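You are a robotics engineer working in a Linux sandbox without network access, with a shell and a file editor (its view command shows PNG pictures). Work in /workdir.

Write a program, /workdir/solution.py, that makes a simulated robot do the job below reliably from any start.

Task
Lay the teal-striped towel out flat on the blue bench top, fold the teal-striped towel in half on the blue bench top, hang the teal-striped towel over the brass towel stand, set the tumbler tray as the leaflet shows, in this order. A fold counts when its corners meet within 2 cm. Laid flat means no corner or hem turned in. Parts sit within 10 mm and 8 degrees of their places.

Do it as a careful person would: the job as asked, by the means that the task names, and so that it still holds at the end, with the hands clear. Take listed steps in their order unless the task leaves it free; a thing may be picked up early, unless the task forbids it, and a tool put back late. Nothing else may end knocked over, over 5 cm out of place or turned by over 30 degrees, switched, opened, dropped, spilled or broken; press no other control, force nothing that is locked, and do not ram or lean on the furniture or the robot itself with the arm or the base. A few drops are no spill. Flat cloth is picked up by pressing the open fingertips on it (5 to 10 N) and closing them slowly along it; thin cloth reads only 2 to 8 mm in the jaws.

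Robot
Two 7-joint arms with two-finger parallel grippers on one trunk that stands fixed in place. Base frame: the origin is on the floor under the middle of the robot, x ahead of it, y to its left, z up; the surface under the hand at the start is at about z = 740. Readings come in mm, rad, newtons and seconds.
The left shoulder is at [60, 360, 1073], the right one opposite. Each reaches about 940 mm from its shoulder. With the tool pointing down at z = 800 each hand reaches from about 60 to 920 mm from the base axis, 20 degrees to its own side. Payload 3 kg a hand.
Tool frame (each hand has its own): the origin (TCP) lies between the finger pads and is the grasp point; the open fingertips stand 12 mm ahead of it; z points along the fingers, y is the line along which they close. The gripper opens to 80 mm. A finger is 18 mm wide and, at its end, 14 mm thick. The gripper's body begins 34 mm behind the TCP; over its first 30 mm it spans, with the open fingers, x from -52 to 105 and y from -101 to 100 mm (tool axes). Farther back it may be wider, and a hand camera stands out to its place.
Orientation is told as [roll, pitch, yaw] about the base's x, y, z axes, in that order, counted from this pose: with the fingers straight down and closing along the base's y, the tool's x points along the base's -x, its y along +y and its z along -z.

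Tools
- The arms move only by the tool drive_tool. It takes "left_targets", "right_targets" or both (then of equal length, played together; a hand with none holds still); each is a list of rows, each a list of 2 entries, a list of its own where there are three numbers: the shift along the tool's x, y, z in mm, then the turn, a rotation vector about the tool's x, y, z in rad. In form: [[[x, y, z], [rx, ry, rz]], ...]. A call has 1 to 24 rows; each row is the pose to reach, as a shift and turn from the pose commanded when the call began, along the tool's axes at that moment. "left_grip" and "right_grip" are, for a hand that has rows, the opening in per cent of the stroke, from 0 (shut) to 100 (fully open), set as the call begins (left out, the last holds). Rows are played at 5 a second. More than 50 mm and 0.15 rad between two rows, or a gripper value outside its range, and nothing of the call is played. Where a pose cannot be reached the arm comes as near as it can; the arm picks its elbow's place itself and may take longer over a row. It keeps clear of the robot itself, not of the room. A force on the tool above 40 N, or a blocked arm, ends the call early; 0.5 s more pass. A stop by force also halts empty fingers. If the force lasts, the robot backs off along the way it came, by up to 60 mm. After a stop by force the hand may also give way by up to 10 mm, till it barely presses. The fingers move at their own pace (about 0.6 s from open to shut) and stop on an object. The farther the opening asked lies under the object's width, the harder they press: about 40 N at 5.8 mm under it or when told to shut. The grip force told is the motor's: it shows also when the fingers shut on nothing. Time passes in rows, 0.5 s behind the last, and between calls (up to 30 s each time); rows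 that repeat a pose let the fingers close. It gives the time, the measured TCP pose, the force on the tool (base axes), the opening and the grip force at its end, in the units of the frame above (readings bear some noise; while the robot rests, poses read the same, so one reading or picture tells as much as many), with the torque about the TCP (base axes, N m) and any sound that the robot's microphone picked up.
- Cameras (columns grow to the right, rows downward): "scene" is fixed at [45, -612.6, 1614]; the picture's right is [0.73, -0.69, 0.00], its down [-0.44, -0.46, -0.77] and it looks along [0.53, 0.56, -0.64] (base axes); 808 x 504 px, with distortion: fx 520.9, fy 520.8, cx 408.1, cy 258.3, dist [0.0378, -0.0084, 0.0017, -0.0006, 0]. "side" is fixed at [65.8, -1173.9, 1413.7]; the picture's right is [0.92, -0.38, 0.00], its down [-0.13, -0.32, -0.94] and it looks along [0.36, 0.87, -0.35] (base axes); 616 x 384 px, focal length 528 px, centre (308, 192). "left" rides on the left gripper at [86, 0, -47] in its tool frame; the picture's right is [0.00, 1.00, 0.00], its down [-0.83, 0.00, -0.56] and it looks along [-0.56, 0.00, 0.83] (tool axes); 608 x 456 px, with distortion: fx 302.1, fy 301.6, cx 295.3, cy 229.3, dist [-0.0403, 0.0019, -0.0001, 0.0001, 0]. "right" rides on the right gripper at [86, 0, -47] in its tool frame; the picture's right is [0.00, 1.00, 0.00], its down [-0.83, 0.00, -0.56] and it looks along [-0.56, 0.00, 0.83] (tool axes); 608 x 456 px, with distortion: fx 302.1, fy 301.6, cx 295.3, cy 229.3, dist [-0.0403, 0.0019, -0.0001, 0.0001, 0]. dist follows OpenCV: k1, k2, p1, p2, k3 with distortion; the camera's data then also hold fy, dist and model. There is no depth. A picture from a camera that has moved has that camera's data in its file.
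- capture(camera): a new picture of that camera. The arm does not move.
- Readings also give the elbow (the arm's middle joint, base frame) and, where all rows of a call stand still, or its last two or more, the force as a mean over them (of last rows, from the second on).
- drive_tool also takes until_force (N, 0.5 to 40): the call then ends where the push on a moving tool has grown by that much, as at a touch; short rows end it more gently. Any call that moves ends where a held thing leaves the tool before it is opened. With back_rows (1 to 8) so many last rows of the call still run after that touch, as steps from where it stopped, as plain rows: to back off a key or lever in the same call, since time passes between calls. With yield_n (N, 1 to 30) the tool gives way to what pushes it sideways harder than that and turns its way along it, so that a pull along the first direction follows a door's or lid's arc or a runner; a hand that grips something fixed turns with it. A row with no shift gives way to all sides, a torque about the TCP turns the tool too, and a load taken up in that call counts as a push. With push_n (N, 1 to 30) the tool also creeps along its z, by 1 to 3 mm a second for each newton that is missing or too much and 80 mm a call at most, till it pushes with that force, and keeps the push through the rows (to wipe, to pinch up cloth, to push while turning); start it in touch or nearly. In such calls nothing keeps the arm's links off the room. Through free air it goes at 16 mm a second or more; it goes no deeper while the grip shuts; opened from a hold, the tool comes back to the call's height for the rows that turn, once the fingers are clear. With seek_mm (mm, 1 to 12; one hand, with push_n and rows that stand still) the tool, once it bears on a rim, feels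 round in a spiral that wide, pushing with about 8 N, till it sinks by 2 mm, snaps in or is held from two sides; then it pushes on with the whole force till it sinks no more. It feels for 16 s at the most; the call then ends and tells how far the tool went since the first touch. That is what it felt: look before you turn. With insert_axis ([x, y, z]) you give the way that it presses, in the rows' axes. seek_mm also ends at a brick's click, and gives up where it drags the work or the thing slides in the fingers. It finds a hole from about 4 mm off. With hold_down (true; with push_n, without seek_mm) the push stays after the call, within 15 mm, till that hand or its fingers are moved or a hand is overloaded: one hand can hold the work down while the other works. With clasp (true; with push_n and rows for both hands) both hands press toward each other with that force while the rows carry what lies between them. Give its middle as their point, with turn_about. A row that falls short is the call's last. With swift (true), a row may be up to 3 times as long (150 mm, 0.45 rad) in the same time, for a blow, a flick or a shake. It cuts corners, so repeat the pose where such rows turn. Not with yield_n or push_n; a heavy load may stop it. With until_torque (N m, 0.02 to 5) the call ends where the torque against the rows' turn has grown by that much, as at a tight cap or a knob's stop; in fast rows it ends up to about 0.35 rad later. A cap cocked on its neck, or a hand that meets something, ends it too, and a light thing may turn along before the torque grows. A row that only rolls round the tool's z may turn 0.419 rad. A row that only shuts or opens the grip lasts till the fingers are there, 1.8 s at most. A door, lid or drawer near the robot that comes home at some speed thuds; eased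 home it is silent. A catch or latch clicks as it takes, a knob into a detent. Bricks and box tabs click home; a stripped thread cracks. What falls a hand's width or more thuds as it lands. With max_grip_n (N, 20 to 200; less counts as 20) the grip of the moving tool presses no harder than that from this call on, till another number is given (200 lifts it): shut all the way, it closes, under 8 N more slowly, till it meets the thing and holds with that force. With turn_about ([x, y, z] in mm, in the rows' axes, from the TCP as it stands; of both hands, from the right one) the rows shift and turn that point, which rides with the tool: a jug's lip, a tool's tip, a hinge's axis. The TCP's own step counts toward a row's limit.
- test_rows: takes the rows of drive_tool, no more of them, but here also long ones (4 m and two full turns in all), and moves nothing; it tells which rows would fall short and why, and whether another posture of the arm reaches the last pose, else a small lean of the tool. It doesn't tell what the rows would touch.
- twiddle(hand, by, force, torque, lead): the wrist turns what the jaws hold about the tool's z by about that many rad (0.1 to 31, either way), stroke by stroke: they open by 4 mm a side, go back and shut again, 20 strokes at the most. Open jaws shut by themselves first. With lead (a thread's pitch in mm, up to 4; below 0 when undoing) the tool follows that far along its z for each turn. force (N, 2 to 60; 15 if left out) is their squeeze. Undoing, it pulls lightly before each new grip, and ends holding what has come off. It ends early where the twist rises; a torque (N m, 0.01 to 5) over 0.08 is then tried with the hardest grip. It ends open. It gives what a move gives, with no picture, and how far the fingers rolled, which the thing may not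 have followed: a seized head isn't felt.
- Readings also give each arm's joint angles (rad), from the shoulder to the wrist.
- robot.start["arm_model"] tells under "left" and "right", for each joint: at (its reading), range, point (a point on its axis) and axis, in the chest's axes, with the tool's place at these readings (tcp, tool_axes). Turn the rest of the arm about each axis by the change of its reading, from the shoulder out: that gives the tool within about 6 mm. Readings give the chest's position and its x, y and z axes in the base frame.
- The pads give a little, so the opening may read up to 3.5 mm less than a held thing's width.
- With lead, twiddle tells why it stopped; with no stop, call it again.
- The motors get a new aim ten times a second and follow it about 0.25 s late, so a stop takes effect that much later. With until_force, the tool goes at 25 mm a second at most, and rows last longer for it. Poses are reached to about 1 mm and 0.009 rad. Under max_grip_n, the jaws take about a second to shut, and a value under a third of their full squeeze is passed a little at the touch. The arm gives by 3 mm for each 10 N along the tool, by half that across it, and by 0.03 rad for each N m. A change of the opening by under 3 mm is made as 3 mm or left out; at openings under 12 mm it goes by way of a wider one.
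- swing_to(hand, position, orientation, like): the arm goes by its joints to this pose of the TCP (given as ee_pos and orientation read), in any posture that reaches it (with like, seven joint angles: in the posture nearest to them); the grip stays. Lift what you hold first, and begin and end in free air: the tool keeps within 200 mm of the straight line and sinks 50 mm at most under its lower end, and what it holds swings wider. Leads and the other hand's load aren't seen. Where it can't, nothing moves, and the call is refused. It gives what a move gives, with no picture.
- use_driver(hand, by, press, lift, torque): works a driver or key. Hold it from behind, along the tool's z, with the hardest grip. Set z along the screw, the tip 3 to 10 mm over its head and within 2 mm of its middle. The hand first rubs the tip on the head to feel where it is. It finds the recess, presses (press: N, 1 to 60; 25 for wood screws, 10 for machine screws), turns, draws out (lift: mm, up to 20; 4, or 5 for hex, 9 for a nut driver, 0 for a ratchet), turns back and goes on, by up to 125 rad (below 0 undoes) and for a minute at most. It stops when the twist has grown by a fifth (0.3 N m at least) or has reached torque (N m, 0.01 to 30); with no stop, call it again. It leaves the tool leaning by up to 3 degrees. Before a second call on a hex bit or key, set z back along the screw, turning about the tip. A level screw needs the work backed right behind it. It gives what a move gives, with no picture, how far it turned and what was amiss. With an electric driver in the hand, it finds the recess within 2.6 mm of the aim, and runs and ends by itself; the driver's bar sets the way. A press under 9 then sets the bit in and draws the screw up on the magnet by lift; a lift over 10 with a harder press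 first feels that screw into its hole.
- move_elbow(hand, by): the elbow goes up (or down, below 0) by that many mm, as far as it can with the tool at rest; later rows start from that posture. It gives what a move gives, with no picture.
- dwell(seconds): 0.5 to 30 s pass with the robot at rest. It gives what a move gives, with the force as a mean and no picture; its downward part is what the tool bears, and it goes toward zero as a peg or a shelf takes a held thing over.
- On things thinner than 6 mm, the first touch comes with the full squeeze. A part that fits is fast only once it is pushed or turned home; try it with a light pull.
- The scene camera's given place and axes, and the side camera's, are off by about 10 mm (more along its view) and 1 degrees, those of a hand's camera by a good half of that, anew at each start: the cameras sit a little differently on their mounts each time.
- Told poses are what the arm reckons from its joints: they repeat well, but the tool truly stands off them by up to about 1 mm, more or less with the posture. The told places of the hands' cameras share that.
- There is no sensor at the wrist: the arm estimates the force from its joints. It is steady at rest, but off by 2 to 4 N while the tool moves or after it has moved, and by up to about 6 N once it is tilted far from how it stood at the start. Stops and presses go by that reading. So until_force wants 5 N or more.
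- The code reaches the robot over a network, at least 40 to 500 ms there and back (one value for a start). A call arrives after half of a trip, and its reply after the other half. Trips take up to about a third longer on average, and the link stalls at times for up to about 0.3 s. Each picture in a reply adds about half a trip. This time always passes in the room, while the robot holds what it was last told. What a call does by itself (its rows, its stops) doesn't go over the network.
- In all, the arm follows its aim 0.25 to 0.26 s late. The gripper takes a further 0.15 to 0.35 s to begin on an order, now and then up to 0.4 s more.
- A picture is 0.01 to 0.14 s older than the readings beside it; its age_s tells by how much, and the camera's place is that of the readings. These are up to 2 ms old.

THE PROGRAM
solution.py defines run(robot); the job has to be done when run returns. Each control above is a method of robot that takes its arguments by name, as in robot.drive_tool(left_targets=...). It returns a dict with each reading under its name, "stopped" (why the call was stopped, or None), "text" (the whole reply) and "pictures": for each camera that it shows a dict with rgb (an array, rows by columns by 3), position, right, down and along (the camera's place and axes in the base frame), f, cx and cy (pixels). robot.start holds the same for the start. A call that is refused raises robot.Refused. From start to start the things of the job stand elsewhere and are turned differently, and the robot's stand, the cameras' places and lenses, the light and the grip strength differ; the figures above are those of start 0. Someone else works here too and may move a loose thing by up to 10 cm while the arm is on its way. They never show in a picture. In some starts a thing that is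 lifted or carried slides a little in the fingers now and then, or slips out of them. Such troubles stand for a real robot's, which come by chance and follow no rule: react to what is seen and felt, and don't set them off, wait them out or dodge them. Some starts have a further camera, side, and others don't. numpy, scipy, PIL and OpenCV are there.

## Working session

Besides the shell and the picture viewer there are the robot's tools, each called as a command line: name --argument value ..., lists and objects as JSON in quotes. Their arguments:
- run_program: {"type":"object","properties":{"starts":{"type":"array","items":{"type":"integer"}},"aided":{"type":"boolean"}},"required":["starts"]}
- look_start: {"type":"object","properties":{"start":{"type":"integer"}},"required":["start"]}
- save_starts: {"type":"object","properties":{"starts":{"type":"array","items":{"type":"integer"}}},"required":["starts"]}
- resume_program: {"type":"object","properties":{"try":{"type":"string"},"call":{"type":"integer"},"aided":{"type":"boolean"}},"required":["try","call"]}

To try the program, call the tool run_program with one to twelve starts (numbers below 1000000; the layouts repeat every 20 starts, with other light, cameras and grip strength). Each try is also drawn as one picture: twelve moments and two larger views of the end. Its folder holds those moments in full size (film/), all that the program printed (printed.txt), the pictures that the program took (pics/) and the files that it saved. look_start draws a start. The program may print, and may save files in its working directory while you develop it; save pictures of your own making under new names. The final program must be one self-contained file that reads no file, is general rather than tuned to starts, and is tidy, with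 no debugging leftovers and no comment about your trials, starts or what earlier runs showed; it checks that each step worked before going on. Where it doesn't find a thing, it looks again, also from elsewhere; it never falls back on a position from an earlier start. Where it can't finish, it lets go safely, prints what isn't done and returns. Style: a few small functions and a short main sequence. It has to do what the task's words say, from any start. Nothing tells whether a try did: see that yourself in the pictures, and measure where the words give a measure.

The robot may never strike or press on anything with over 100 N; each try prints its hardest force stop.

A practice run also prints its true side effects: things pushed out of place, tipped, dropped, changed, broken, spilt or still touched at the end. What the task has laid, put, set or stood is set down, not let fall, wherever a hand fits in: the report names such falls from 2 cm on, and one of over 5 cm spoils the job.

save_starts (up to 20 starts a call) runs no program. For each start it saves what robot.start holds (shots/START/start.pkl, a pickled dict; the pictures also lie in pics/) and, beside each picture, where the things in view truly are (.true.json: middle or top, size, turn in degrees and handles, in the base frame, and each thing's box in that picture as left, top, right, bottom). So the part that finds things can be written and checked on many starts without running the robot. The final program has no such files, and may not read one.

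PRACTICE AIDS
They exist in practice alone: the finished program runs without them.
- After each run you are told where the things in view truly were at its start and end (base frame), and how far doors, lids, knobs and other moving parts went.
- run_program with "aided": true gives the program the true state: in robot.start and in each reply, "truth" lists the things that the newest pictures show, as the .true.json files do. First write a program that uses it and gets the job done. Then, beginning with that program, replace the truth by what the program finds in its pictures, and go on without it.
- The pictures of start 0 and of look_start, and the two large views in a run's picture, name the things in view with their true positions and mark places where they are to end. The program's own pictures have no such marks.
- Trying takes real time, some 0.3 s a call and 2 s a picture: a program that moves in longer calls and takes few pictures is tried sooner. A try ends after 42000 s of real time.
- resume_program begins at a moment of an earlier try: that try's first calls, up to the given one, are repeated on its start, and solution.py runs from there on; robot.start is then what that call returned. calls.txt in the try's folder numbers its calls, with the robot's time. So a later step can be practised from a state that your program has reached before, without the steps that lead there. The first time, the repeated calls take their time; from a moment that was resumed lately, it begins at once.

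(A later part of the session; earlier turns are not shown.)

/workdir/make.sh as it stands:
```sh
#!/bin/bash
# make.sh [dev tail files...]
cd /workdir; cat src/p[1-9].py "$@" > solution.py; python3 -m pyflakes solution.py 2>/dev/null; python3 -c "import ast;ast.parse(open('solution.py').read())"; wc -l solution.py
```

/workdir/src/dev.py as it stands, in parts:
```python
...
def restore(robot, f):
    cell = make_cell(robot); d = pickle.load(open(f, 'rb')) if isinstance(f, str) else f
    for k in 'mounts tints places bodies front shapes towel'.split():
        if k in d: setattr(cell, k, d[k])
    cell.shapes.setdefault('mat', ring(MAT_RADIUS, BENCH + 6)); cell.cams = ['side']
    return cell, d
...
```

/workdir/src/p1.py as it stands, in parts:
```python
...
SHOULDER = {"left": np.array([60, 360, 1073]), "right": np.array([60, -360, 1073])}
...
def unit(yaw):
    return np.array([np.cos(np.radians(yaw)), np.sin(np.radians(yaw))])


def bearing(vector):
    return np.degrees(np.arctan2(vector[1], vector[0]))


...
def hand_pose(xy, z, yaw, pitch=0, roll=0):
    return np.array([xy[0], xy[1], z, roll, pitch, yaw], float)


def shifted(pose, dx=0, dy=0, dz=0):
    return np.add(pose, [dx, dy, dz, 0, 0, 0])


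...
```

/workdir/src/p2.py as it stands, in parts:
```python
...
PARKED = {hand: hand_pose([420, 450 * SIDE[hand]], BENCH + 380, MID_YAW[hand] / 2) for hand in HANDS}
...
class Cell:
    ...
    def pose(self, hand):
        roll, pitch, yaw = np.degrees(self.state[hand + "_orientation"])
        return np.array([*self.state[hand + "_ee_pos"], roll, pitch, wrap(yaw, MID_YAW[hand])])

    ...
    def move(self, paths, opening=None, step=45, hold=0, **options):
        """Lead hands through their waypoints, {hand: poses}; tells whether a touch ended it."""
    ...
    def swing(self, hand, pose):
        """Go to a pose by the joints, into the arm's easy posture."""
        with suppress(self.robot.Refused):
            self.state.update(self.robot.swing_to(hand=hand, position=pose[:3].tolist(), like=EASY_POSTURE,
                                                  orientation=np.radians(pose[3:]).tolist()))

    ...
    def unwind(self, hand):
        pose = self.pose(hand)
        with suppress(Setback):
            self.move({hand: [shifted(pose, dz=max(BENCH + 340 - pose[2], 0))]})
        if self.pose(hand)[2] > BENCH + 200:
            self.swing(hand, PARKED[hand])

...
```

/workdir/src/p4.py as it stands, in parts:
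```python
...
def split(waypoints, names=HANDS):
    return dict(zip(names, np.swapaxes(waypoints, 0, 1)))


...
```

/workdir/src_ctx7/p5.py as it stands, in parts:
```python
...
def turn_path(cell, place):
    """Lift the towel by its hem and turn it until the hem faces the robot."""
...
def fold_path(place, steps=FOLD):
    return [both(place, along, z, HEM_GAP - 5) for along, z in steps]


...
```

```bash
cd /workdir; cat > src/t.py <<'EOF'
def off(cell, h):
    s = cell.state; e, t = np.array(s[h + '_elbow']) - SHOULDER[h], np.array(s[h + '_ee_pos']) - SHOULDER[h]
    return '%s%4.0f %s' % (h[0], e[:2] @ unit(bearing(t) + 90), np.round(s[h + '_joint angles'], 1).tolist())
def up(cell, h):
    t = cell.state['time_s']; cell.state.update(cell.robot.move_elbow(hand=h, by=300)); return 'up %.1fs ' % (cell.state['time_s'] - t) + off(cell, h)
def run(robot):
    cell, d = restore(robot, '/workdir/runs/049_start211/flat.pkl')
    cell.state = dict(robot.start)
    L, R = np.array([275, 40, 775, 0, 0, -3.]), np.array([515, 22, 772, 0, 10, 170.])
    for name, gw, ups in (('base+up', [0, 0, 45, -30, 0, 0], (0, 1, 2)), ('radial', [0, 0, 45, -22, -16, 0], ()), ('less', [0, 0, 45, -18, 0, 0], ()), ('high', [15, 0, 80, -25, 0, 0], ())):
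        print('==', name)
        try:
            cell.move({'right': [PARKED['right']]}, 0); cell.swing('left', hand_pose([420, 100], 1080, 0))
            cell.move({'left': [shifted(L, dz=100), L]}, 0); print('pinch', off(cell, 'left'))
            cell.move({'left': [L + gw - [0, 0, 19, 0, 0, 0]]}); print('lean ', off(cell, 'left'))
            cell.move({'right': [shifted(R, dz=200), R]}); print('right', off(cell, 'left'), off(cell, 'right'))
            for i, w in enumerate(turn_path(cell, np.array([320, 165, 0.]))):
                cell.move(split([w]), step=30); print('turn', i, off(cell, 'left'), off(cell, 'right')[:5], up(cell, 'left') if i in ups else '')
            cell.move(split(fold_path(np.array([320, 165, 0.]))[1:4])); print('far  ', off(cell, 'left'), up(cell, 'left'))
        except Setback as e:
            print(str(e)[:80], off(cell, 'left'), up(cell, 'left'))
            with suppress(Setback): cell.move({'right': [shifted(cell.pose('right'), dz=150)]})
            cell.move({'right': [PARKED['right']]}); cell.unwind('left')
EOF
./make.sh src/dev.py src/t.py
```

```text
1657 solution.py
```

resume_program --try "049_start211" --call 63

```text
start 211: the program ran to its end; ended at 217 s after 51 calls; force stops 0; side effects: none; picture: runs/052_start211/film.png
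truly, at the start (base frame, mm): 
truly, at the end (base frame, mm): 
== base+up
pinch l  67 [0.4, 0.3, 0.4, 2.7, -0.7, 0.2, 1.5]
lean  l  98 [0.4, 0.4, 0.2, 2.8, -0.8, -0.5, 1.3]
right l  99 [0.4, 0.4, 0.2, 2.8, -0.8, -0.5, 1.3] r -44 [0.4, 0.6, 0.2, 2.1, -0.7, 0.4, -1.7]
turn 0 l  88 [0.1, 0.2, 0.3, 2.8, -1.4, -0.4, 1.8] r -49 up 0.9s l  88 [0.1, 0.2, 0.3, 2.8, -1.4, -0.4, 1.8]
an arm did not reach its pose l  57 [0.6, 0.2, -0.1, 2.7, -1.7, -0.5, 2.1] up 0.9s l  57 [0.6, 0.2, -0.1, 2.7, -1.7, -0.5, 2.1]
== radial
pinch l  66 [0.4, 0.3, 0.4, 2.7, -0.7, 0.2, 1.5]
lean  l-111 [2.0, 0.4, -0.8, 2.6, 2.5, 0.2, -1.3]
right l-111 [2.0, 0.4, -0.8, 2.6, 2.5, 0.2, -1.3] r -50 [0.4, 0.6, 0.3, 2.1, -0.7, 0.4, -1.7]
turn 0 l -35 [2.1, 0.1, -0.9, 2.7, 2.5, 0.0, -1.5] r -52 
turn 1 l-160 [0.1, -1.0, 0.5, 3.0, 0.8, 1.1, -0.4] r -25 
turn 2 l -64 [0.0, -0.9, 0.1, 2.5, 0.3, 1.6, -0.9] r -10 
turn 3 l -14 [0.1, -0.7, 0.1, 2.3, 0.0, 1.5, -1.4] r  16 
turn 4 l -41 [0.2, -1.1, 0.1, 2.5, 0.1, 1.7, -1.4] r  67 
far   l   1 [0.1, 0.1, 0.0, 2.2, 0.0, 0.8, -1.4] up 0.9s l   1 [0.1, 0.1, 0.0, 2.2, 0.0, 0.8, -1.4]
== less
pinch l  66 [0.4, 0.3, 0.4, 2.7, -0.7, 0.2, 1.4]
lean  l  83 [0.3, 0.3, 0.4, 2.8, -0.8, -0.2, 1.4]
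right l  83 [0.3, 0.3, 0.4, 2.8, -0.8, -0.2, 1.4] r -34 [0.5, 0.6, 0.2, 2.1, -0.6, 0.4, -1.8]
turn 0 l 138 [-0.8, 0.4, 1.4, 2.9, -0.9, 0.1, 1.4] r -39 
turn 1 l 246 [-1.6, 1.2, 2.2, 2.8, -0.7, 1.2, 0.8] r -18 
turn 2 l 292 [-1.5, 1.3, 2.5, 2.4, -0.6, 1.9, 0.2] r  -7 
turn 3 l 288 [-1.3, 1.3, 2.4, 2.2, -0.8, 2.1, -0.4] r  14 
turn 4 l 305 [-1.4, 1.4, 2.7, 2.4, -0.6, 2.1, -0.2] r  56 
far   l 281 [-1.2, 1.4, 1.8, 2.1, -1.4, 1.7, -0.6] up 2.5s l  43 [-0.9, 0.2, 1.1, 2.2, -0.2, 0.9, -1.3]
== high
pinch l  68 [0.4, 0.3, 0.4, 2.7, -0.7, 0.2, 1.5]
lean  l 128 [-0.3, 0.3, 0.9, 2.8, -0.7, -0.2, 1.2]
right l 128 [-0.3, 0.3, 0.9, 2.8, -0.7, -0.2, 1.2] r -18 [0.6, 0.6, 0.1, 2.1, -0.5, 0.4, -1.8]
turn 0 l 169 [-0.7, 0.4, 1.2, 2.8, -1.3, -0.0, 1.6] r -24 
an arm did not reach its pose l 168 [-0.7, 0.4, 1.2, 2.8, -1.3, -0.0, 1.6] up 0.9s l 168 [-0.7, 0.4, 1.2, 2.8, -1.3, -0.0, 1.6]
```

```bash
cd /workdir && ls && wc -l src/*.py && cat make.sh
```

```text
base.py
lg.sh
lib0.py
make.sh
montage.py
pics
runs
sheet.py
shots
solution.py
src
src_ctx4
src_ctx5
src_ctx6
src_ctx7
start0
t1.py
tmp
   79 src/dev.py
   16 src/layouts.py
  416 src/p1.py
  197 src/p2.py
   96 src/p3.py
  405 src/p4.py
  187 src/p5.py
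  177 src/p6.py
   77 src/p7.py
   23 src/t.py
   15 src/t0.py
   25 src/t_drop.py
 1713 total
#!/bin/bash
# make.sh [dev tail files...]
cd /workdir; cat src/p[1-9].py "$@" > solution.py; python3 -m pyflakes solution.py 2>/dev/null; python3 -c "import ast;ast.parse(open('solution.py').read())"; wc -l solution.py
```

```bash
cd /workdir && cat src/p1.py src/p2.py
```

```text
"""Lay a towel flat, fold it, hang it over its stand, then set the tumbler tray.

Lengths are in mm and angles in degrees, in the base frame. A hand's pose is
[x, y, z, roll, pitch, yaw]; the place of a thing on the bench is [x, y, yaw].
"""
import itertools
from collections import namedtuple
from contextlib import suppress

import cv2
import numpy as np
from scipy.optimize import least_squares
from scipy.spatial.transform import Rotation

HANDS = ("left", "right")
SIDE, OTHER = {"left": 1, "right": -1}, {"left": "right", "right": "left"}
SHOULDER = {"left": np.array([60, 360, 1073]), "right": np.array([60, -360, 1073])}
MID_YAW = {"left": -65, "right": 65}       # middle of each wrist's travel
CAMERA = np.array([86, 0, -47])            # hand camera in the tool frame
CAMERA_TILT = 34                           # between its view and the fingers

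BENCH = 740
CLOTH = BENCH + 4
TOWEL_LENGTH, TOWEL_WIDTH = 480, 298
INSET = 20                                 # a corner is pinched this far inside both edges
CREASE_INSET = 42                          # the folded towel is pinched this far from its crease
RAIL, RAIL_LENGTH = BENCH + 213, 360
LEAFLET_SLOPE, LEAFLET_HEIGHT = np.tan(np.radians(30)), 262
TRAY_FLOOR, RING_OFFSET = BENCH + 6, 47    # the rings lie this far from the tray's middle
MAT_RADIUS, MAT_TOP = 38, TRAY_FLOOR + 6
MAT_CENTRE, SLOTS = BENCH + 44, (22, -22)  # where the mats stand in their rack
GLASS_HEIGHT = 85


class Setback(Exception):
    """A step did not come out as it should."""


class OutOfReach(Setback):
    """An arm cannot get where it is needed."""


# ------------------------------------------------------------------ geometry

def unit(yaw):
    return np.array([np.cos(np.radians(yaw)), np.sin(np.radians(yaw))])


def bearing(vector):
    return np.degrees(np.arctan2(vector[1], vector[0]))


def wrap(angle, middle=0, period=360):
    return (angle - middle + period / 2) % period - period / 2 + middle


def ramp(value, low, high):
    return np.clip((value - low) / (high - low), 0, 1)


def lattice(*ticks):
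    return np.array(list(itertools.product(*ticks)), float)


def rod(start, end, count):
    return np.linspace(start, end, count)


def ring(radius, z, angles=range(0, 360, 20)):
    return np.array([[*(radius * unit(angle)), z] for angle in angles])


def put(points, places):
    """Points of a thing's own frame in the base frame, for one place or many."""
    x, y, yaw = np.moveaxis(np.asarray(places, float)[..., None], -2, 0)
    u, v, z = np.asarray(points, float).T
    cos, sin = np.cos(np.radians(yaw)), np.sin(np.radians(yaw))
    return np.stack(np.broadcast_arrays(x + u * cos - v * sin, y + u * sin + v * cos, z), -1)


def axes_of(pose):
    turn = Rotation.from_euler("xyz", np.asarray(pose)[..., 3:], degrees=True)
    return turn.as_matrix() @ np.diag([-1, 1, -1])


def hand_pose(xy, z, yaw, pitch=0, roll=0):
    return np.array([xy[0], xy[1], z, roll, pitch, yaw], float)


def shifted(pose, dx=0, dy=0, dz=0):
    return np.add(pose, [dx, dy, dz, 0, 0, 0])


def backed_off(pose, distance):
    return shifted(pose, *(-distance * axes_of(pose)[:, 2]))


def viewpoint(xy, distance, yaw=0, tilt=5, aside=0):
    """The hand's pose from which its camera sees a spot of the bench, `tilt` off the vertical
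    and `aside` off the picture's middle, away from the fingers."""
    pose = hand_pose(xy, BENCH, yaw, CAMERA_TILT - aside - tilt)
    ahead, across = unit(CAMERA_TILT - aside)
    return shifted(pose, *(-axes_of(pose) @ (CAMERA + distance * np.array([-across, 0, ahead]))))


# ------------------------------------------------------------------ pictures

class View:
    """A hand camera's picture, with the correction of that camera's mount."""

    def __init__(self, picture, mount=np.zeros(6)):
        told = np.column_stack([picture[key] for key in ("right", "down", "along")])
        self.origin = picture["position"] + told @ mount[3:]
        self.axes = told @ Rotation.from_rotvec(mount[:3]).as_matrix()
        self.lens = np.array([[picture["f"], 0, picture["cx"]],
                              [0, picture.get("fy", picture["f"]), picture["cy"]], [0, 0, 1]])
        self.dist = np.array(picture.get("dist", np.zeros(5)), float)
        self.rgb = np.asarray(picture["rgb"])
        self.maps = {}

    def pixels(self, points):
        x, y, z = np.moveaxis((points - self.origin) @ self.axes, -1, 0)
        x, y = x / np.maximum(z, 1), y / np.maximum(z, 1)
        r2 = np.minimum(x * x + y * y, 3)
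        gain = 1 + self.dist[0] * r2 + self.dist[1] * r2 * r2
        return np.stack([x * gain, y * gain], -1) * np.diag(self.lens)[:2] + self.lens[:2, 2]

    def rays(self, pixels):
        """Unit directions in the camera's own axes."""
        flat = cv2.undistortPoints(pixels.reshape(-1, 1, 2), self.lens, self.dist)[:, 0]
        rays = np.column_stack([flat, np.ones(len(flat))])
        return rays / np.linalg.norm(rays, axis=1, keepdims=True)

    def read(self, image, points):
        """The image's values where the points appear; NaN outside the picture."""
        pixels = self.pixels(points).astype(np.float32).reshape(-1, 2)
        rows = np.resize(pixels, (len(pixels) // 1000 + 1, 1000, 2))
        values = cv2.remap(image, rows, None, cv2.INTER_LINEAR, borderValue=(np.nan,) * 3)
        return values.reshape(-1, *image.shape[2:])[:len(pixels)].reshape(
            points.shape[:-1] + image.shape[2:])

    def logs(self):
        return np.log(cv2.GaussianBlur(self.rgb.astype(np.float32), (0, 0), 0.7) + 2)

    def classify(self, tint, pose, opening):
        """Rate each pixel from 0 to 1 for each material, by its colour against the bench's."""
        logs = self.logs()
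        red, blue = (logs[..., c] - logs[..., 1] - tint[c] for c in (0, 2))
        bench = ramp(np.hypot(red, blue), 0.09, 0.04)
        light = logs[..., 1] - np.median(logs[..., 1][bench >= min(1, bench.max())])
        white = ramp(light + 1.5 * np.clip(red - blue, 0, 0.2), 0.35, 0.55) * ramp(blue, -0.35, -0.25)
        teal = ramp(red - 0.8 * blue, -0.05, -0.25)
        warm = ramp(red, 0.12, 0.22) * ramp(blue, -0.25, -0.4)
        maps = {"bench": bench * ramp(light, 0.5, 0.35), "teal": teal, "warm": warm,
                "stripe": ramp(red - 0.8 * blue, 0.12, -0.05),
                "striped": cv2.dilate(teal, np.ones((21, 21))),
                "cloth": np.minimum(white + teal, 1),
                "mat": warm * ramp(blue, -0.65, -0.95),
                "brass": warm * ramp(red, 0.45, 0.35),
                "green": ramp(blue, -0.08, -0.2) * ramp(red, 0.04, -0.04) * (1 - teal),
                "brown": ramp(red, 0.15, 0.35) * ramp(red + blue, -0.12, 0.02),
                "tray": ramp(red, 0.03, 0.07) * ramp(red - blue, 0.45, 0.35) * ramp(light, 0.3, 0.1)}
        hidden = np.zeros(light.shape, np.float32)
        for side in (1, -1):
            finger = [[x, side * (opening / 2 + y), z] for x in (-12, 12)
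                      for y, z in ((-4, 14), (17, 14), (-4, -12), (17, -4), (8, -34), (46, -34))]
            outline = self.pixels(pose[:3] + finger @ axes_of(pose).T).astype(np.int32)
            cv2.fillConvexPoly(hidden, cv2.convexHull(outline), np.nan)
        self.maps = {name: (cv2.GaussianBlur(image, (0, 0), 0.7) + hidden).astype(np.float32)
                     for name, image in maps.items()}
        return self


def bench_tint(views):
    """Log colour of the bench against its green: the bluest wide area in one camera's pictures."""
    spots = lattice(range(250, 900, 10), range(-600, 500, 10), [BENCH])
    colours = np.concatenate([view.read(view.logs(), spots) for view in views])
    colours = (colours - colours[:, 1:2])[~np.isnan(colours[:, 0])]
    blueness = colours[:, 2] - colours[:, 0]
    return np.median(colours[abs(blueness - np.percentile(blueness, 85)) < 0.06], axis=0)


def match_features(views):
    """Features seen in two views: the two views' numbers and the ray in each."""
    found = []
    for view in views:
        grey = cv2.cvtColor(view.rgb, cv2.COLOR_RGB2GRAY)
        keys, looks = cv2.SIFT_create(1200, contrastThreshold=0.015).detectAndCompute(grey, None)
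        found.append((view.rays(cv2.KeyPoint_convert(keys) - 0.25), looks))
    pairs = [(i, j, found[i][0][best.queryIdx], found[j][0][best.trainIdx])
             for i, j in itertools.combinations(range(len(views)), 2)
             for best, second in cv2.BFMatcher().knnMatch(found[i][1], found[j][1], k=2)
             if best.distance < 0.8 * second.distance]
    return [np.array(column) for column in zip(*pairs)]


def calibrate(shots):
    """The mounts that make the matched rays of (hand, picture) shots meet, and where they meet."""
    first, second, ray_a, ray_b = match_features([View(picture) for _, picture in shots])
    spread = np.tile(np.repeat([0.01, 7], 3), 2)

    def meet(guess):
        mounts = dict(zip(HANDS, (guess * spread).reshape(2, 6)))
        views = [View(picture, mounts[hand]) for hand, picture in shots]
        axes, origins = np.array([v.axes for v in views]), np.array([v.origin for v in views])
        a, b = np.einsum("nij,nj->ni", axes[first], ray_a), np.einsum("nij,nj->ni", axes[second], ray_b)
        base, normal = origins[second] - origins[first], np.cross(a, b)
        size = np.linalg.norm(normal, axis=1)
        s, t = ((np.cross(base, ray) * normal).sum(1) / size ** 2 for ray in (b, a))
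        miss = views[0].lens[0, 0] * (base * normal).sum(1) / size / np.hypot(s, t)
        sound = (size > 0.1) & (np.minimum(s, t) > 200) & (np.minimum(s, t) < 1600)
        return miss, sound, origins[first] + a * s[:, None], mounts

    guess = np.zeros(12)
    for gate, scale in ((15, 3), (4, 0.5), (1.5, 0.5)):
        miss, sound = meet(guess)[:2]
        keep = sound & (abs(miss) < gate)
        guess = least_squares(lambda g: np.r_[meet(g)[0][keep] / scale, g], guess, loss="soft_l1").x
    points, mounts = meet(guess)[2:]
    return mounts, points[keep]


# ------------------------------------------------------------ finding things

# A model has a landmark, which must show its material, and cues: each is a material,
# points of the thing that show it and points beside the thing that do not.
Model = namedtuple("Model", "material landmark cues")
Match = namedtuple("Match", "place score")


def glass_radius(from_mouth):
    return np.interp(from_mouth, [0, GLASS_HEIGHT], [29.5, 23.7])


def glass_points(margin=0):
    return np.concatenate([ring(glass_radius(z) + margin, BENCH + z) for z in (2, 42, 84)])


def glass_model(colour):
    return Model(colour, [0, 0, BENCH + 42], [(colour, glass_points(-3), None)])


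def standing_model(colour, z):
    """The outline of a glass that stands mouth down at a height, seen along its x."""
    def silhouette(margin):
        sides = [ring(glass_radius(up) + margin, z + up, (-90, 90)) for up in range(25, 80, 10)]
        return np.concatenate([ring(glass_radius(85) + margin, z + 85, range(-90, 91, 10)), *sides])
    return Model(colour, [0, 0, z + 85], [(colour, np.r_[silhouette(-2), silhouette(-6)], np.r_[silhouette(2), silhouette(6)])])


def lying_model(colour):
    """The outline of a glass that lies with its mouth toward its x, seen from above."""
    def silhouette(margin):
        sides = [[GLASS_HEIGHT / 2 - up, side * (glass_radius(up) + margin), BENCH + glass_radius(up)]
                 for up in range(5, 85, 5) for side in (1, -1)]
        ends = lattice(np.array([1, -1]) * (GLASS_HEIGHT / 2 + 2 * margin), range(-18, 19, 6), [BENCH + 27])
        return np.r_[sides, ends]
    return Model(colour, [0, 0, BENCH + 27], [(colour, np.r_[silhouette(-2), silhouette(-6)], np.r_[silhouette(2), silhouette(6)])])


def mat_arcs(slots, *radii):
    return np.array([[r * c, slot, MAT_CENTRE + r * s] for slot in slots for r in radii
                     for c, s in map(unit, range(0, 181, 18))]).reshape(-1, 3)


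def rack_model(slots):
    return Model("warm", [0, 0, BENCH + 20], [("mat", mat_arcs(slots, 27, 31, 35), mat_arcs(slots, 39, 43))])


def rim_model():
    """A standing mat, seen edge on."""
    return Model("mat", [0, 0, MAT_CENTRE + 36], [("mat", mat_arcs((-2, 0, 2), 36), mat_arcs((-7, -5, 5, 7), 36))])


def mat_model(z):
    return Model("mat", [0, 0, z], [("mat", np.r_[ring(31, z), ring(35, z)], np.r_[ring(39, z), ring(43, z)])])


def outline(half_x, half_y, z, count=10):
    corners = [[half_x * i, half_y * j, z] for i, j in ((1, 1), (-1, 1), (-1, -1), (1, -1), (1, 1))]
    return np.concatenate([rod(a, b, count) for a, b in zip(corners, corners[1:])])


def tray_model():
    def rims(z, *margins):
        return np.concatenate([outline(100 + m, 53 + m, z) for m in margins])
    return Model("tray", [0, 0, TRAY_FLOOR], [("tray", rims(BENCH + 7, -2, -8), rims(BENCH + 4, 3, 9))])


def stand_points(count):
    ends = [[-RAIL_LENGTH / 2, 0, RAIL], [RAIL_LENGTH / 2, 0, RAIL]]
    return np.concatenate([rod(*ends, count)] + [rod(end, [*end[:2], BENCH + 5], count) for end in ends])


def stand_model():
    skin = np.concatenate([stand_points(10) + offset for offset in 4 * np.r_[np.eye(3), -np.eye(3)]])
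    return Model("brass", [0, 0, RAIL], [("brass", skin, None)])


def patch(side, along, across=(3, 9, 16), z=CLOTH):
    """Points of the towel, given from a corner along its long edge and across, in the frame
    of that corner's pinch point: x runs in along the long edge, the hem toward y * side."""
    return (lattice(along, across, [z]) - [INSET, INSET, 0]) * [1, side, 1]


def stripe_cue(side, across):
    return "stripe", patch(side, (19, 22, 42, 63, 73), across), patch(side, (5, 11, 29, 35, 51), across)


def edge_cues(side, size=1, z=CLOTH):
    along, across = size * np.array([6, 14, 24, 34, 46]), size * np.array([4, 9, 14])
    return [("cloth", patch(side, (4, 9), across, z), patch(side, (-4, -9), across, z)),
            ("cloth", patch(side, along, (3, 7), z), patch(side, along, (-3, -7), z))]


def corner_model(side, size=1):
    """A corner that lies flat."""
    stripes = stripe_cue(side, size * np.array([3, 9, 16]))
    return Model("teal", patch(side, [68], [10])[0], edge_cues(side, size) + [stripes])


def tip_model(side):
    """A corner that sticks out of a heap, however bent; a pleat has more cloth beside it."""
    free = "cloth", patch(side, (6, 20, 34), (3, 7)), patch(side, (-8, 6, 20, 34), (-14, -22, -32))
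    striped = "striped", patch(side, (22, 42, 60), [6]), None
    return Model("striped", patch(side, [55], [8])[0], edge_cues(side) + [free, striped])


def end_model():
    """Any end that sticks out of a heap, against its x."""
    beside = np.r_[ring(30, CLOTH, range(60, 301, 20)), ring(42, CLOTH, range(120, 241, 20))]
    return Model("striped", [20, 0, CLOTH], [("cloth", lattice((-16, -8, 4, 20), (-3, 3), [CLOTH]), beside)])


def crease_model(side):
    """An end of the fold's crease; it is pinched farther in than a corner, to catch both layers."""
    deeper = np.array([CREASE_INSET - INSET, -4 * side, 0])
    cues = [(material, on - deeper, off - deeper) for material, on, off in edge_cues(side, 2.2, CLOTH + 6)]
    return Model("cloth", [0, 0, CLOTH + 8], cues)


def shown(views, material, points):
    """How much each point looks like a material, as a mean over the views that see it."""
    values = np.array([view.read(view.maps[material], points) for view in views])
    seen = ~np.isnan(values)
    return np.where(seen, values, 0).sum(0) / np.maximum(seen.sum(0), min(len(views), 2))


def score(views, cues, places):
    """From 0 to 1; every cue has to fit for a high score."""
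    def level(material, points):
        return 0 if points is None else shown(views, material, put(points, places)).mean(-1)
    contrasts = [level(material, on) - level(material, off) for material, on, off in cues]
    return (np.mean(contrasts, axis=0) + np.min(contrasts, axis=0)) / 2


def refine(views, cues, place, turn):
    steps = lattice((0, -1, 1), (0, -1, 1), (0, -1, 1)) * [3, 3, turn]
    for shrink in 0.85 ** np.arange(16):
        trials = place + steps * shrink
        scores = score(views, cues, trials)
        place = trials[scores.argmax()]
    return Match(place, scores.max())


def search(views, model, spots, yaws=(0,), count=1):
    """The best matches of a model whose landmark is at one of the spots, best first."""
    there = shown(views, model.material, np.column_stack([spots, np.full(len(spots), model.landmark[2])]))
    spots = spots[np.argsort(-there)[:min((there > 0.4).sum(), 2500)]]
    if not len(spots):
        return [Match(np.zeros(3), 0)]
    places = [np.column_stack([spots - put([model.landmark], [0, 0, yaw])[0, :2], np.full(len(spots), yaw)])
              for yaw in yaws]
    scores = np.concatenate([score(views, model.cues, part) for part in places])
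    places, matches = np.concatenate(places), []
    for _ in range(count):
        place = places[scores.argmax()]
        matches.append(refine(views, model.cues, place, np.ptp(yaws) / len(yaws) / 2))
        scores[np.linalg.norm(places[:, :2] - place[:2], axis=1) < 50] = -1
    return sorted(matches, key=lambda match: -match.score)


def around(xy, span, step=3):
    ticks = np.arange(-span, span + 1, step)
    return lattice(ticks, ticks) + xy[:2]


def locate(views, model, guess, span, turn=0):
    """The best match within `span` and `turn` of a guessed place."""
    landmark = put([model.landmark], guess)[0]
    return search(views, model, around(landmark, span), guess[2] + np.linspace(-turn, turn, turn // 4 + 1))[0]


def find_front(views):
    """x of the bench's front edge."""
    xs = np.arange(120, 620, 2)
    spots = lattice(xs, range(-550, 400, 10), [BENCH]).reshape(len(xs), -1, 3)
    blue = np.median(shown(views, "bench", spots), axis=1)
    return xs[np.argmax(blue > 0.3)]


def find_leaflet(points, front):
    """The middle of the leaflet's lower edge with the way it faces, and its half width."""
    points = points[(points[:, 0] > front + 280) & (abs(points[:, 2] - BENCH - 140) < 125)]
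    best = np.zeros(len(points), bool)
    for yaw in np.arange(-40, 40, 0.5):
        depth = points[:, :2] @ unit(yaw) - (points[:, 2] - BENCH) * LEAFLET_SLOPE
        near = abs(depth[:, None] - depth[::5]) < 4
        on = near[:, near.sum(0).argmax()]
        if on.sum() > best.sum():
            best, facing, distance = on, yaw, np.median(depth[on])
    if best.sum() < 30:
        raise Setback("the leaflet was not found")
    low, high = np.percentile(points[best, :2] @ unit(facing + 90), [1, 99])
    middle = distance * unit(facing) + (low + high) / 2 * unit(facing + 90)
    return np.array([*middle, facing]), (high - low) / 2 + 30


# ------------------------------------------------------------------ the robot

def hand_boxes(opening):
    """Boxes in the tool frame round the fingers, their links, body, camera, handle and wrist."""
    half = opening / 2
    return np.array([[[-10, -half - 15, -10], [10, half + 15, 12]],
                     [[-12, -half - 35, -34], [12, half + 35, -10]],
                     [[-52, -101, -110], [35, 101, -34]],
                     [[35, -22, -72], [108, 22, -30]],
                     [[-92, -25, -150], [0, 25, -100]],
                     [[-60, -60, -270], [60, 60, -110]]])


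PARKED = {hand: hand_pose([420, 450 * SIDE[hand]], BENCH + 380, MID_YAW[hand] / 2) for hand in HANDS}
EASY_POSTURE = [0, -0.3, 0, 2.2, 0, 1.4, 0]
LOAD = np.array([[-34, -34, -72], [34, 34, 22]])      # round a mat or glass in the fingers


def box_distance(points, low, high):
    """From each point to a box; below zero inside it."""
    beyond = np.maximum(low - points, points - high)
    return np.linalg.norm(np.maximum(beyond, 0), axis=-1) + np.minimum(beyond.max(-1), 0)


def between(waypoints, step=45, turn=7.5):
    """Poses that lead through the waypoints, for one hand or for both, in small enough steps."""
    poses = []
    for start, end in zip(waypoints, waypoints[1:]):
        change = (end - start).reshape(-1, 6)
        count = max(np.linalg.norm(change[:, :3], axis=1).max() / step, abs(change[:, 3:]).sum(1).max() / turn)
        poses.extend(np.linspace(start, end, int(np.ceil(count)) + 1)[1:])
    return np.array(poses or waypoints[-1:])


def rows_from(start, poses):
    axes = axes_of(start)
    turns = Rotation.from_matrix(axes.T @ axes_of(poses)).as_rotvec()
    return np.stack([(poses[:, :3] - start[:3]) @ axes, turns], 1).tolist()


class Cell:
    """The robot, with what it has found out about its cameras and the bench."""

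    def __init__(self, robot):
        self.robot, self.state = robot, dict(robot.start)
        self.mounts, self.tints = {}, {}
        self.shapes = {name: thing.shape for name, thing in THINGS.items()}
        self.shapes["mat"] = ring(MAT_RADIUS, BENCH + 6)
        self.places, self.bodies = {}, {}
        self.front, self.towel = None, None
        self.load, self.pinching = None, set()
        self.setbacks, self.touch_ups, self.lifts = 0, 0, []

    def pose(self, hand):
        roll, pitch, yaw = np.degrees(self.state[hand + "_orientation"])
        return np.array([*self.state[hand + "_ee_pos"], roll, pitch, wrap(yaw, MID_YAW[hand])])

    def width(self, hand):
        return self.state[hand + "_width"]

    def picture(self, hand):
        return self.robot.capture(camera=hand)["pictures"][hand]

    def look(self, hand):
        view = View(self.picture(hand), self.mounts[hand])
        return view.classify(self.tints[hand], self.pose(hand), self.width(hand))

    def note(self, name, place):
        self.places[name], self.bodies[name] = place, put(self.shapes[name], place)

    def obstacles(self, without=()):
        return np.concatenate([body for name, body in self.bodies.items() if name not in without])

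    def clearance(self, hand, poses, opening, without=()):
        """The least room that the hand and its load have at any of these poses, both from the
        things on the bench and from the pose where the elbow is fully bent."""
        points, boxes, least = self.obstacles(without), hand_boxes(opening), 60
        for pose in np.reshape(poses, (-1, 6)):
            axes = axes_of(pose)
            flange = pose[:3] - 207 * axes[:, 2]
            inward = np.cross(axes[:, 2], np.cross(SHOULDER[hand] - flange, axes[:, 2]))
            wrist = flange + 88 * inward / np.linalg.norm(inward)
            near = points[np.linalg.norm(points - pose[:3], axis=1) < 340] - pose[:3]
            least = min(least, np.linalg.norm(points - wrist, axis=1).min() - 85,
                        (np.linalg.norm(SHOULDER[hand] - wrist) - 195) / 2,
                        box_distance((near @ axes)[:, None], boxes[:, 0], boxes[:, 1]).min(initial=least))
            if self.load and hand == "right":
                least = box_distance(near, *LOAD).min(initial=least)
        return least

    def reaches(self, paths):
        """Whether the hands can follow these waypoints from where they are."""
        waypoints = [np.array([self.pose(hand) for hand in paths]), *np.stack(list(paths.values()), 1)]
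        poses = between(waypoints, step=1000, turn=100)
        rows = {hand + "_targets": rows_from(self.pose(hand), poses[:, i]) for i, hand in enumerate(paths)}
        return "short" not in self.robot.test_rows(**rows)["text"]

    def move(self, paths, opening=None, step=45, hold=0, **options):
        """Lead hands through their waypoints, {hand: poses}; tells whether a touch ended it."""
        starts = np.array([self.pose(hand) for hand in paths])
        poses = between([starts, *np.stack(list(paths.values()), 1)], step)
        poses = np.concatenate([poses, poses[-1:].repeat(hold, 0)])
        for part in np.array_split(poses, -(-len(poses) // 22)):
            for i, hand in enumerate(paths):
                options[hand + "_targets"] = rows_from(starts[i], part[:, i])
                if opening is not None:
                    options[hand + "_grip"] = opening / 0.8
            self.state.update(self.robot.drive_tool(**options))
            if self.state["stopped"] and "as was asked" in self.state["stopped"]:
                return True
            if self.state["stopped"]:
                raise Setback(self.state["stopped"])
            starts = part[-1]
            missed = max(np.linalg.norm(self.pose(hand)[:3] - starts[i, :3]) for i, hand in enumerate(paths))
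            if missed > 10 and "push_n" not in options:
                raise OutOfReach("an arm did not reach its pose")
        return False

    def grip(self, hand, opening, hold=2, **options):
        self.move({hand: [self.pose(hand)]}, opening, hold=hold, **options)

    def route(self, hand, poses):
        """The lowest clear way to the first of these poses from which the arm can follow the rest."""
        start, goal = self.pose(hand), poses[0]

        def via(pose, height, out=0):
            radial = pose[:2] - SHOULDER[hand][:2]
            return shifted(pose, *(max(out - np.linalg.norm(radial), 0) * unit(bearing(radial))), max(height - pose[2], 0))
        middle = (start + goal) / 2
        routes = [[via(start, height, out), via(middle, height, 1.1 * out), via(goal, height, out), goal]
                  for height in (0, BENCH + 180, BENCH + 260, BENCH + 340) for out in (0, 360)]
        opening = self.width(hand)
        ends = max(self.clearance(hand, [start, goal], opening) - 2, -5)
        rooms = np.array([self.clearance(hand, between([start, *route], 25), opening) for route in routes])
        order = np.argsort(-np.minimum(rooms, min(25, ends)), kind="stable")
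        return next((routes[i] for i in order[rooms[order] >= min(5, ends)][:3]
                     if self.reaches({hand: routes[i] + list(poses[1:])})), None)

    def swing(self, hand, pose):
        """Go to a pose by the joints, into the arm's easy posture."""
        with suppress(self.robot.Refused):
            self.state.update(self.robot.swing_to(hand=hand, position=pose[:3].tolist(), like=EASY_POSTURE,
                                                  orientation=np.radians(pose[3:]).tolist()))

    def relax(self, hand):
        """Untwist an arm whose elbow has wandered."""
        DEBUG(self, "joints", hand, np.round(self.state[hand + "_joint angles"], 1).tolist())
        if abs(self.state[hand + "_joint angles"][2]) > 0.7:
            self.swing(hand, self.pose(hand))
            DEBUG(self, "relaxed", hand, np.round(self.state[hand + "_joint angles"], 1).tolist())

    def unwind(self, hand):
        pose = self.pose(hand)
        with suppress(Setback):
            self.move({hand: [shifted(pose, dz=max(BENCH + 340 - pose[2], 0))]})
        if self.pose(hand)[2] > BENCH + 200:
            self.swing(hand, PARKED[hand])

    def go(self, hand, ways, opening, what, without=(), enough=15):
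        """Of several lists of waypoints, take the first that has room and is in reach, and travel
        to its beginning. If the arm's posture is in the way, unwind it and try once more."""
        routes = {}

        def usable(way):
            routes[hand] = self.route(hand, way)
            return routes[hand]
        for last in (False, True):
            try:
                way = choose(ways, lambda way: self.clearance(hand, between(way, 25), opening, without),
                             usable, what, enough)
                self.move({hand: routes[hand]}, None if self.load and hand == "right" else opening)
                return way
            except OutOfReach:
                if last:
                    raise
                self.unwind(hand)

    def park(self, hand):
        self.go(hand, [[PARKED[hand]]], 80, "park")
        self.relax(hand)


def choose(options, room, usable, what, enough=15, least=3):
    """The first usable option with enough room; failing that, the usable one with the most."""
    tight = []
    for option in options:
        space = room(option)
        if space >= enough and usable(option):
            return option
        if least <= space < enough:
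            tight.append((-space, len(tight), option))
    for _, _, option in sorted(tight):
        if usable(option):
            return option
    raise OutOfReach("there is no room to " + what)
```

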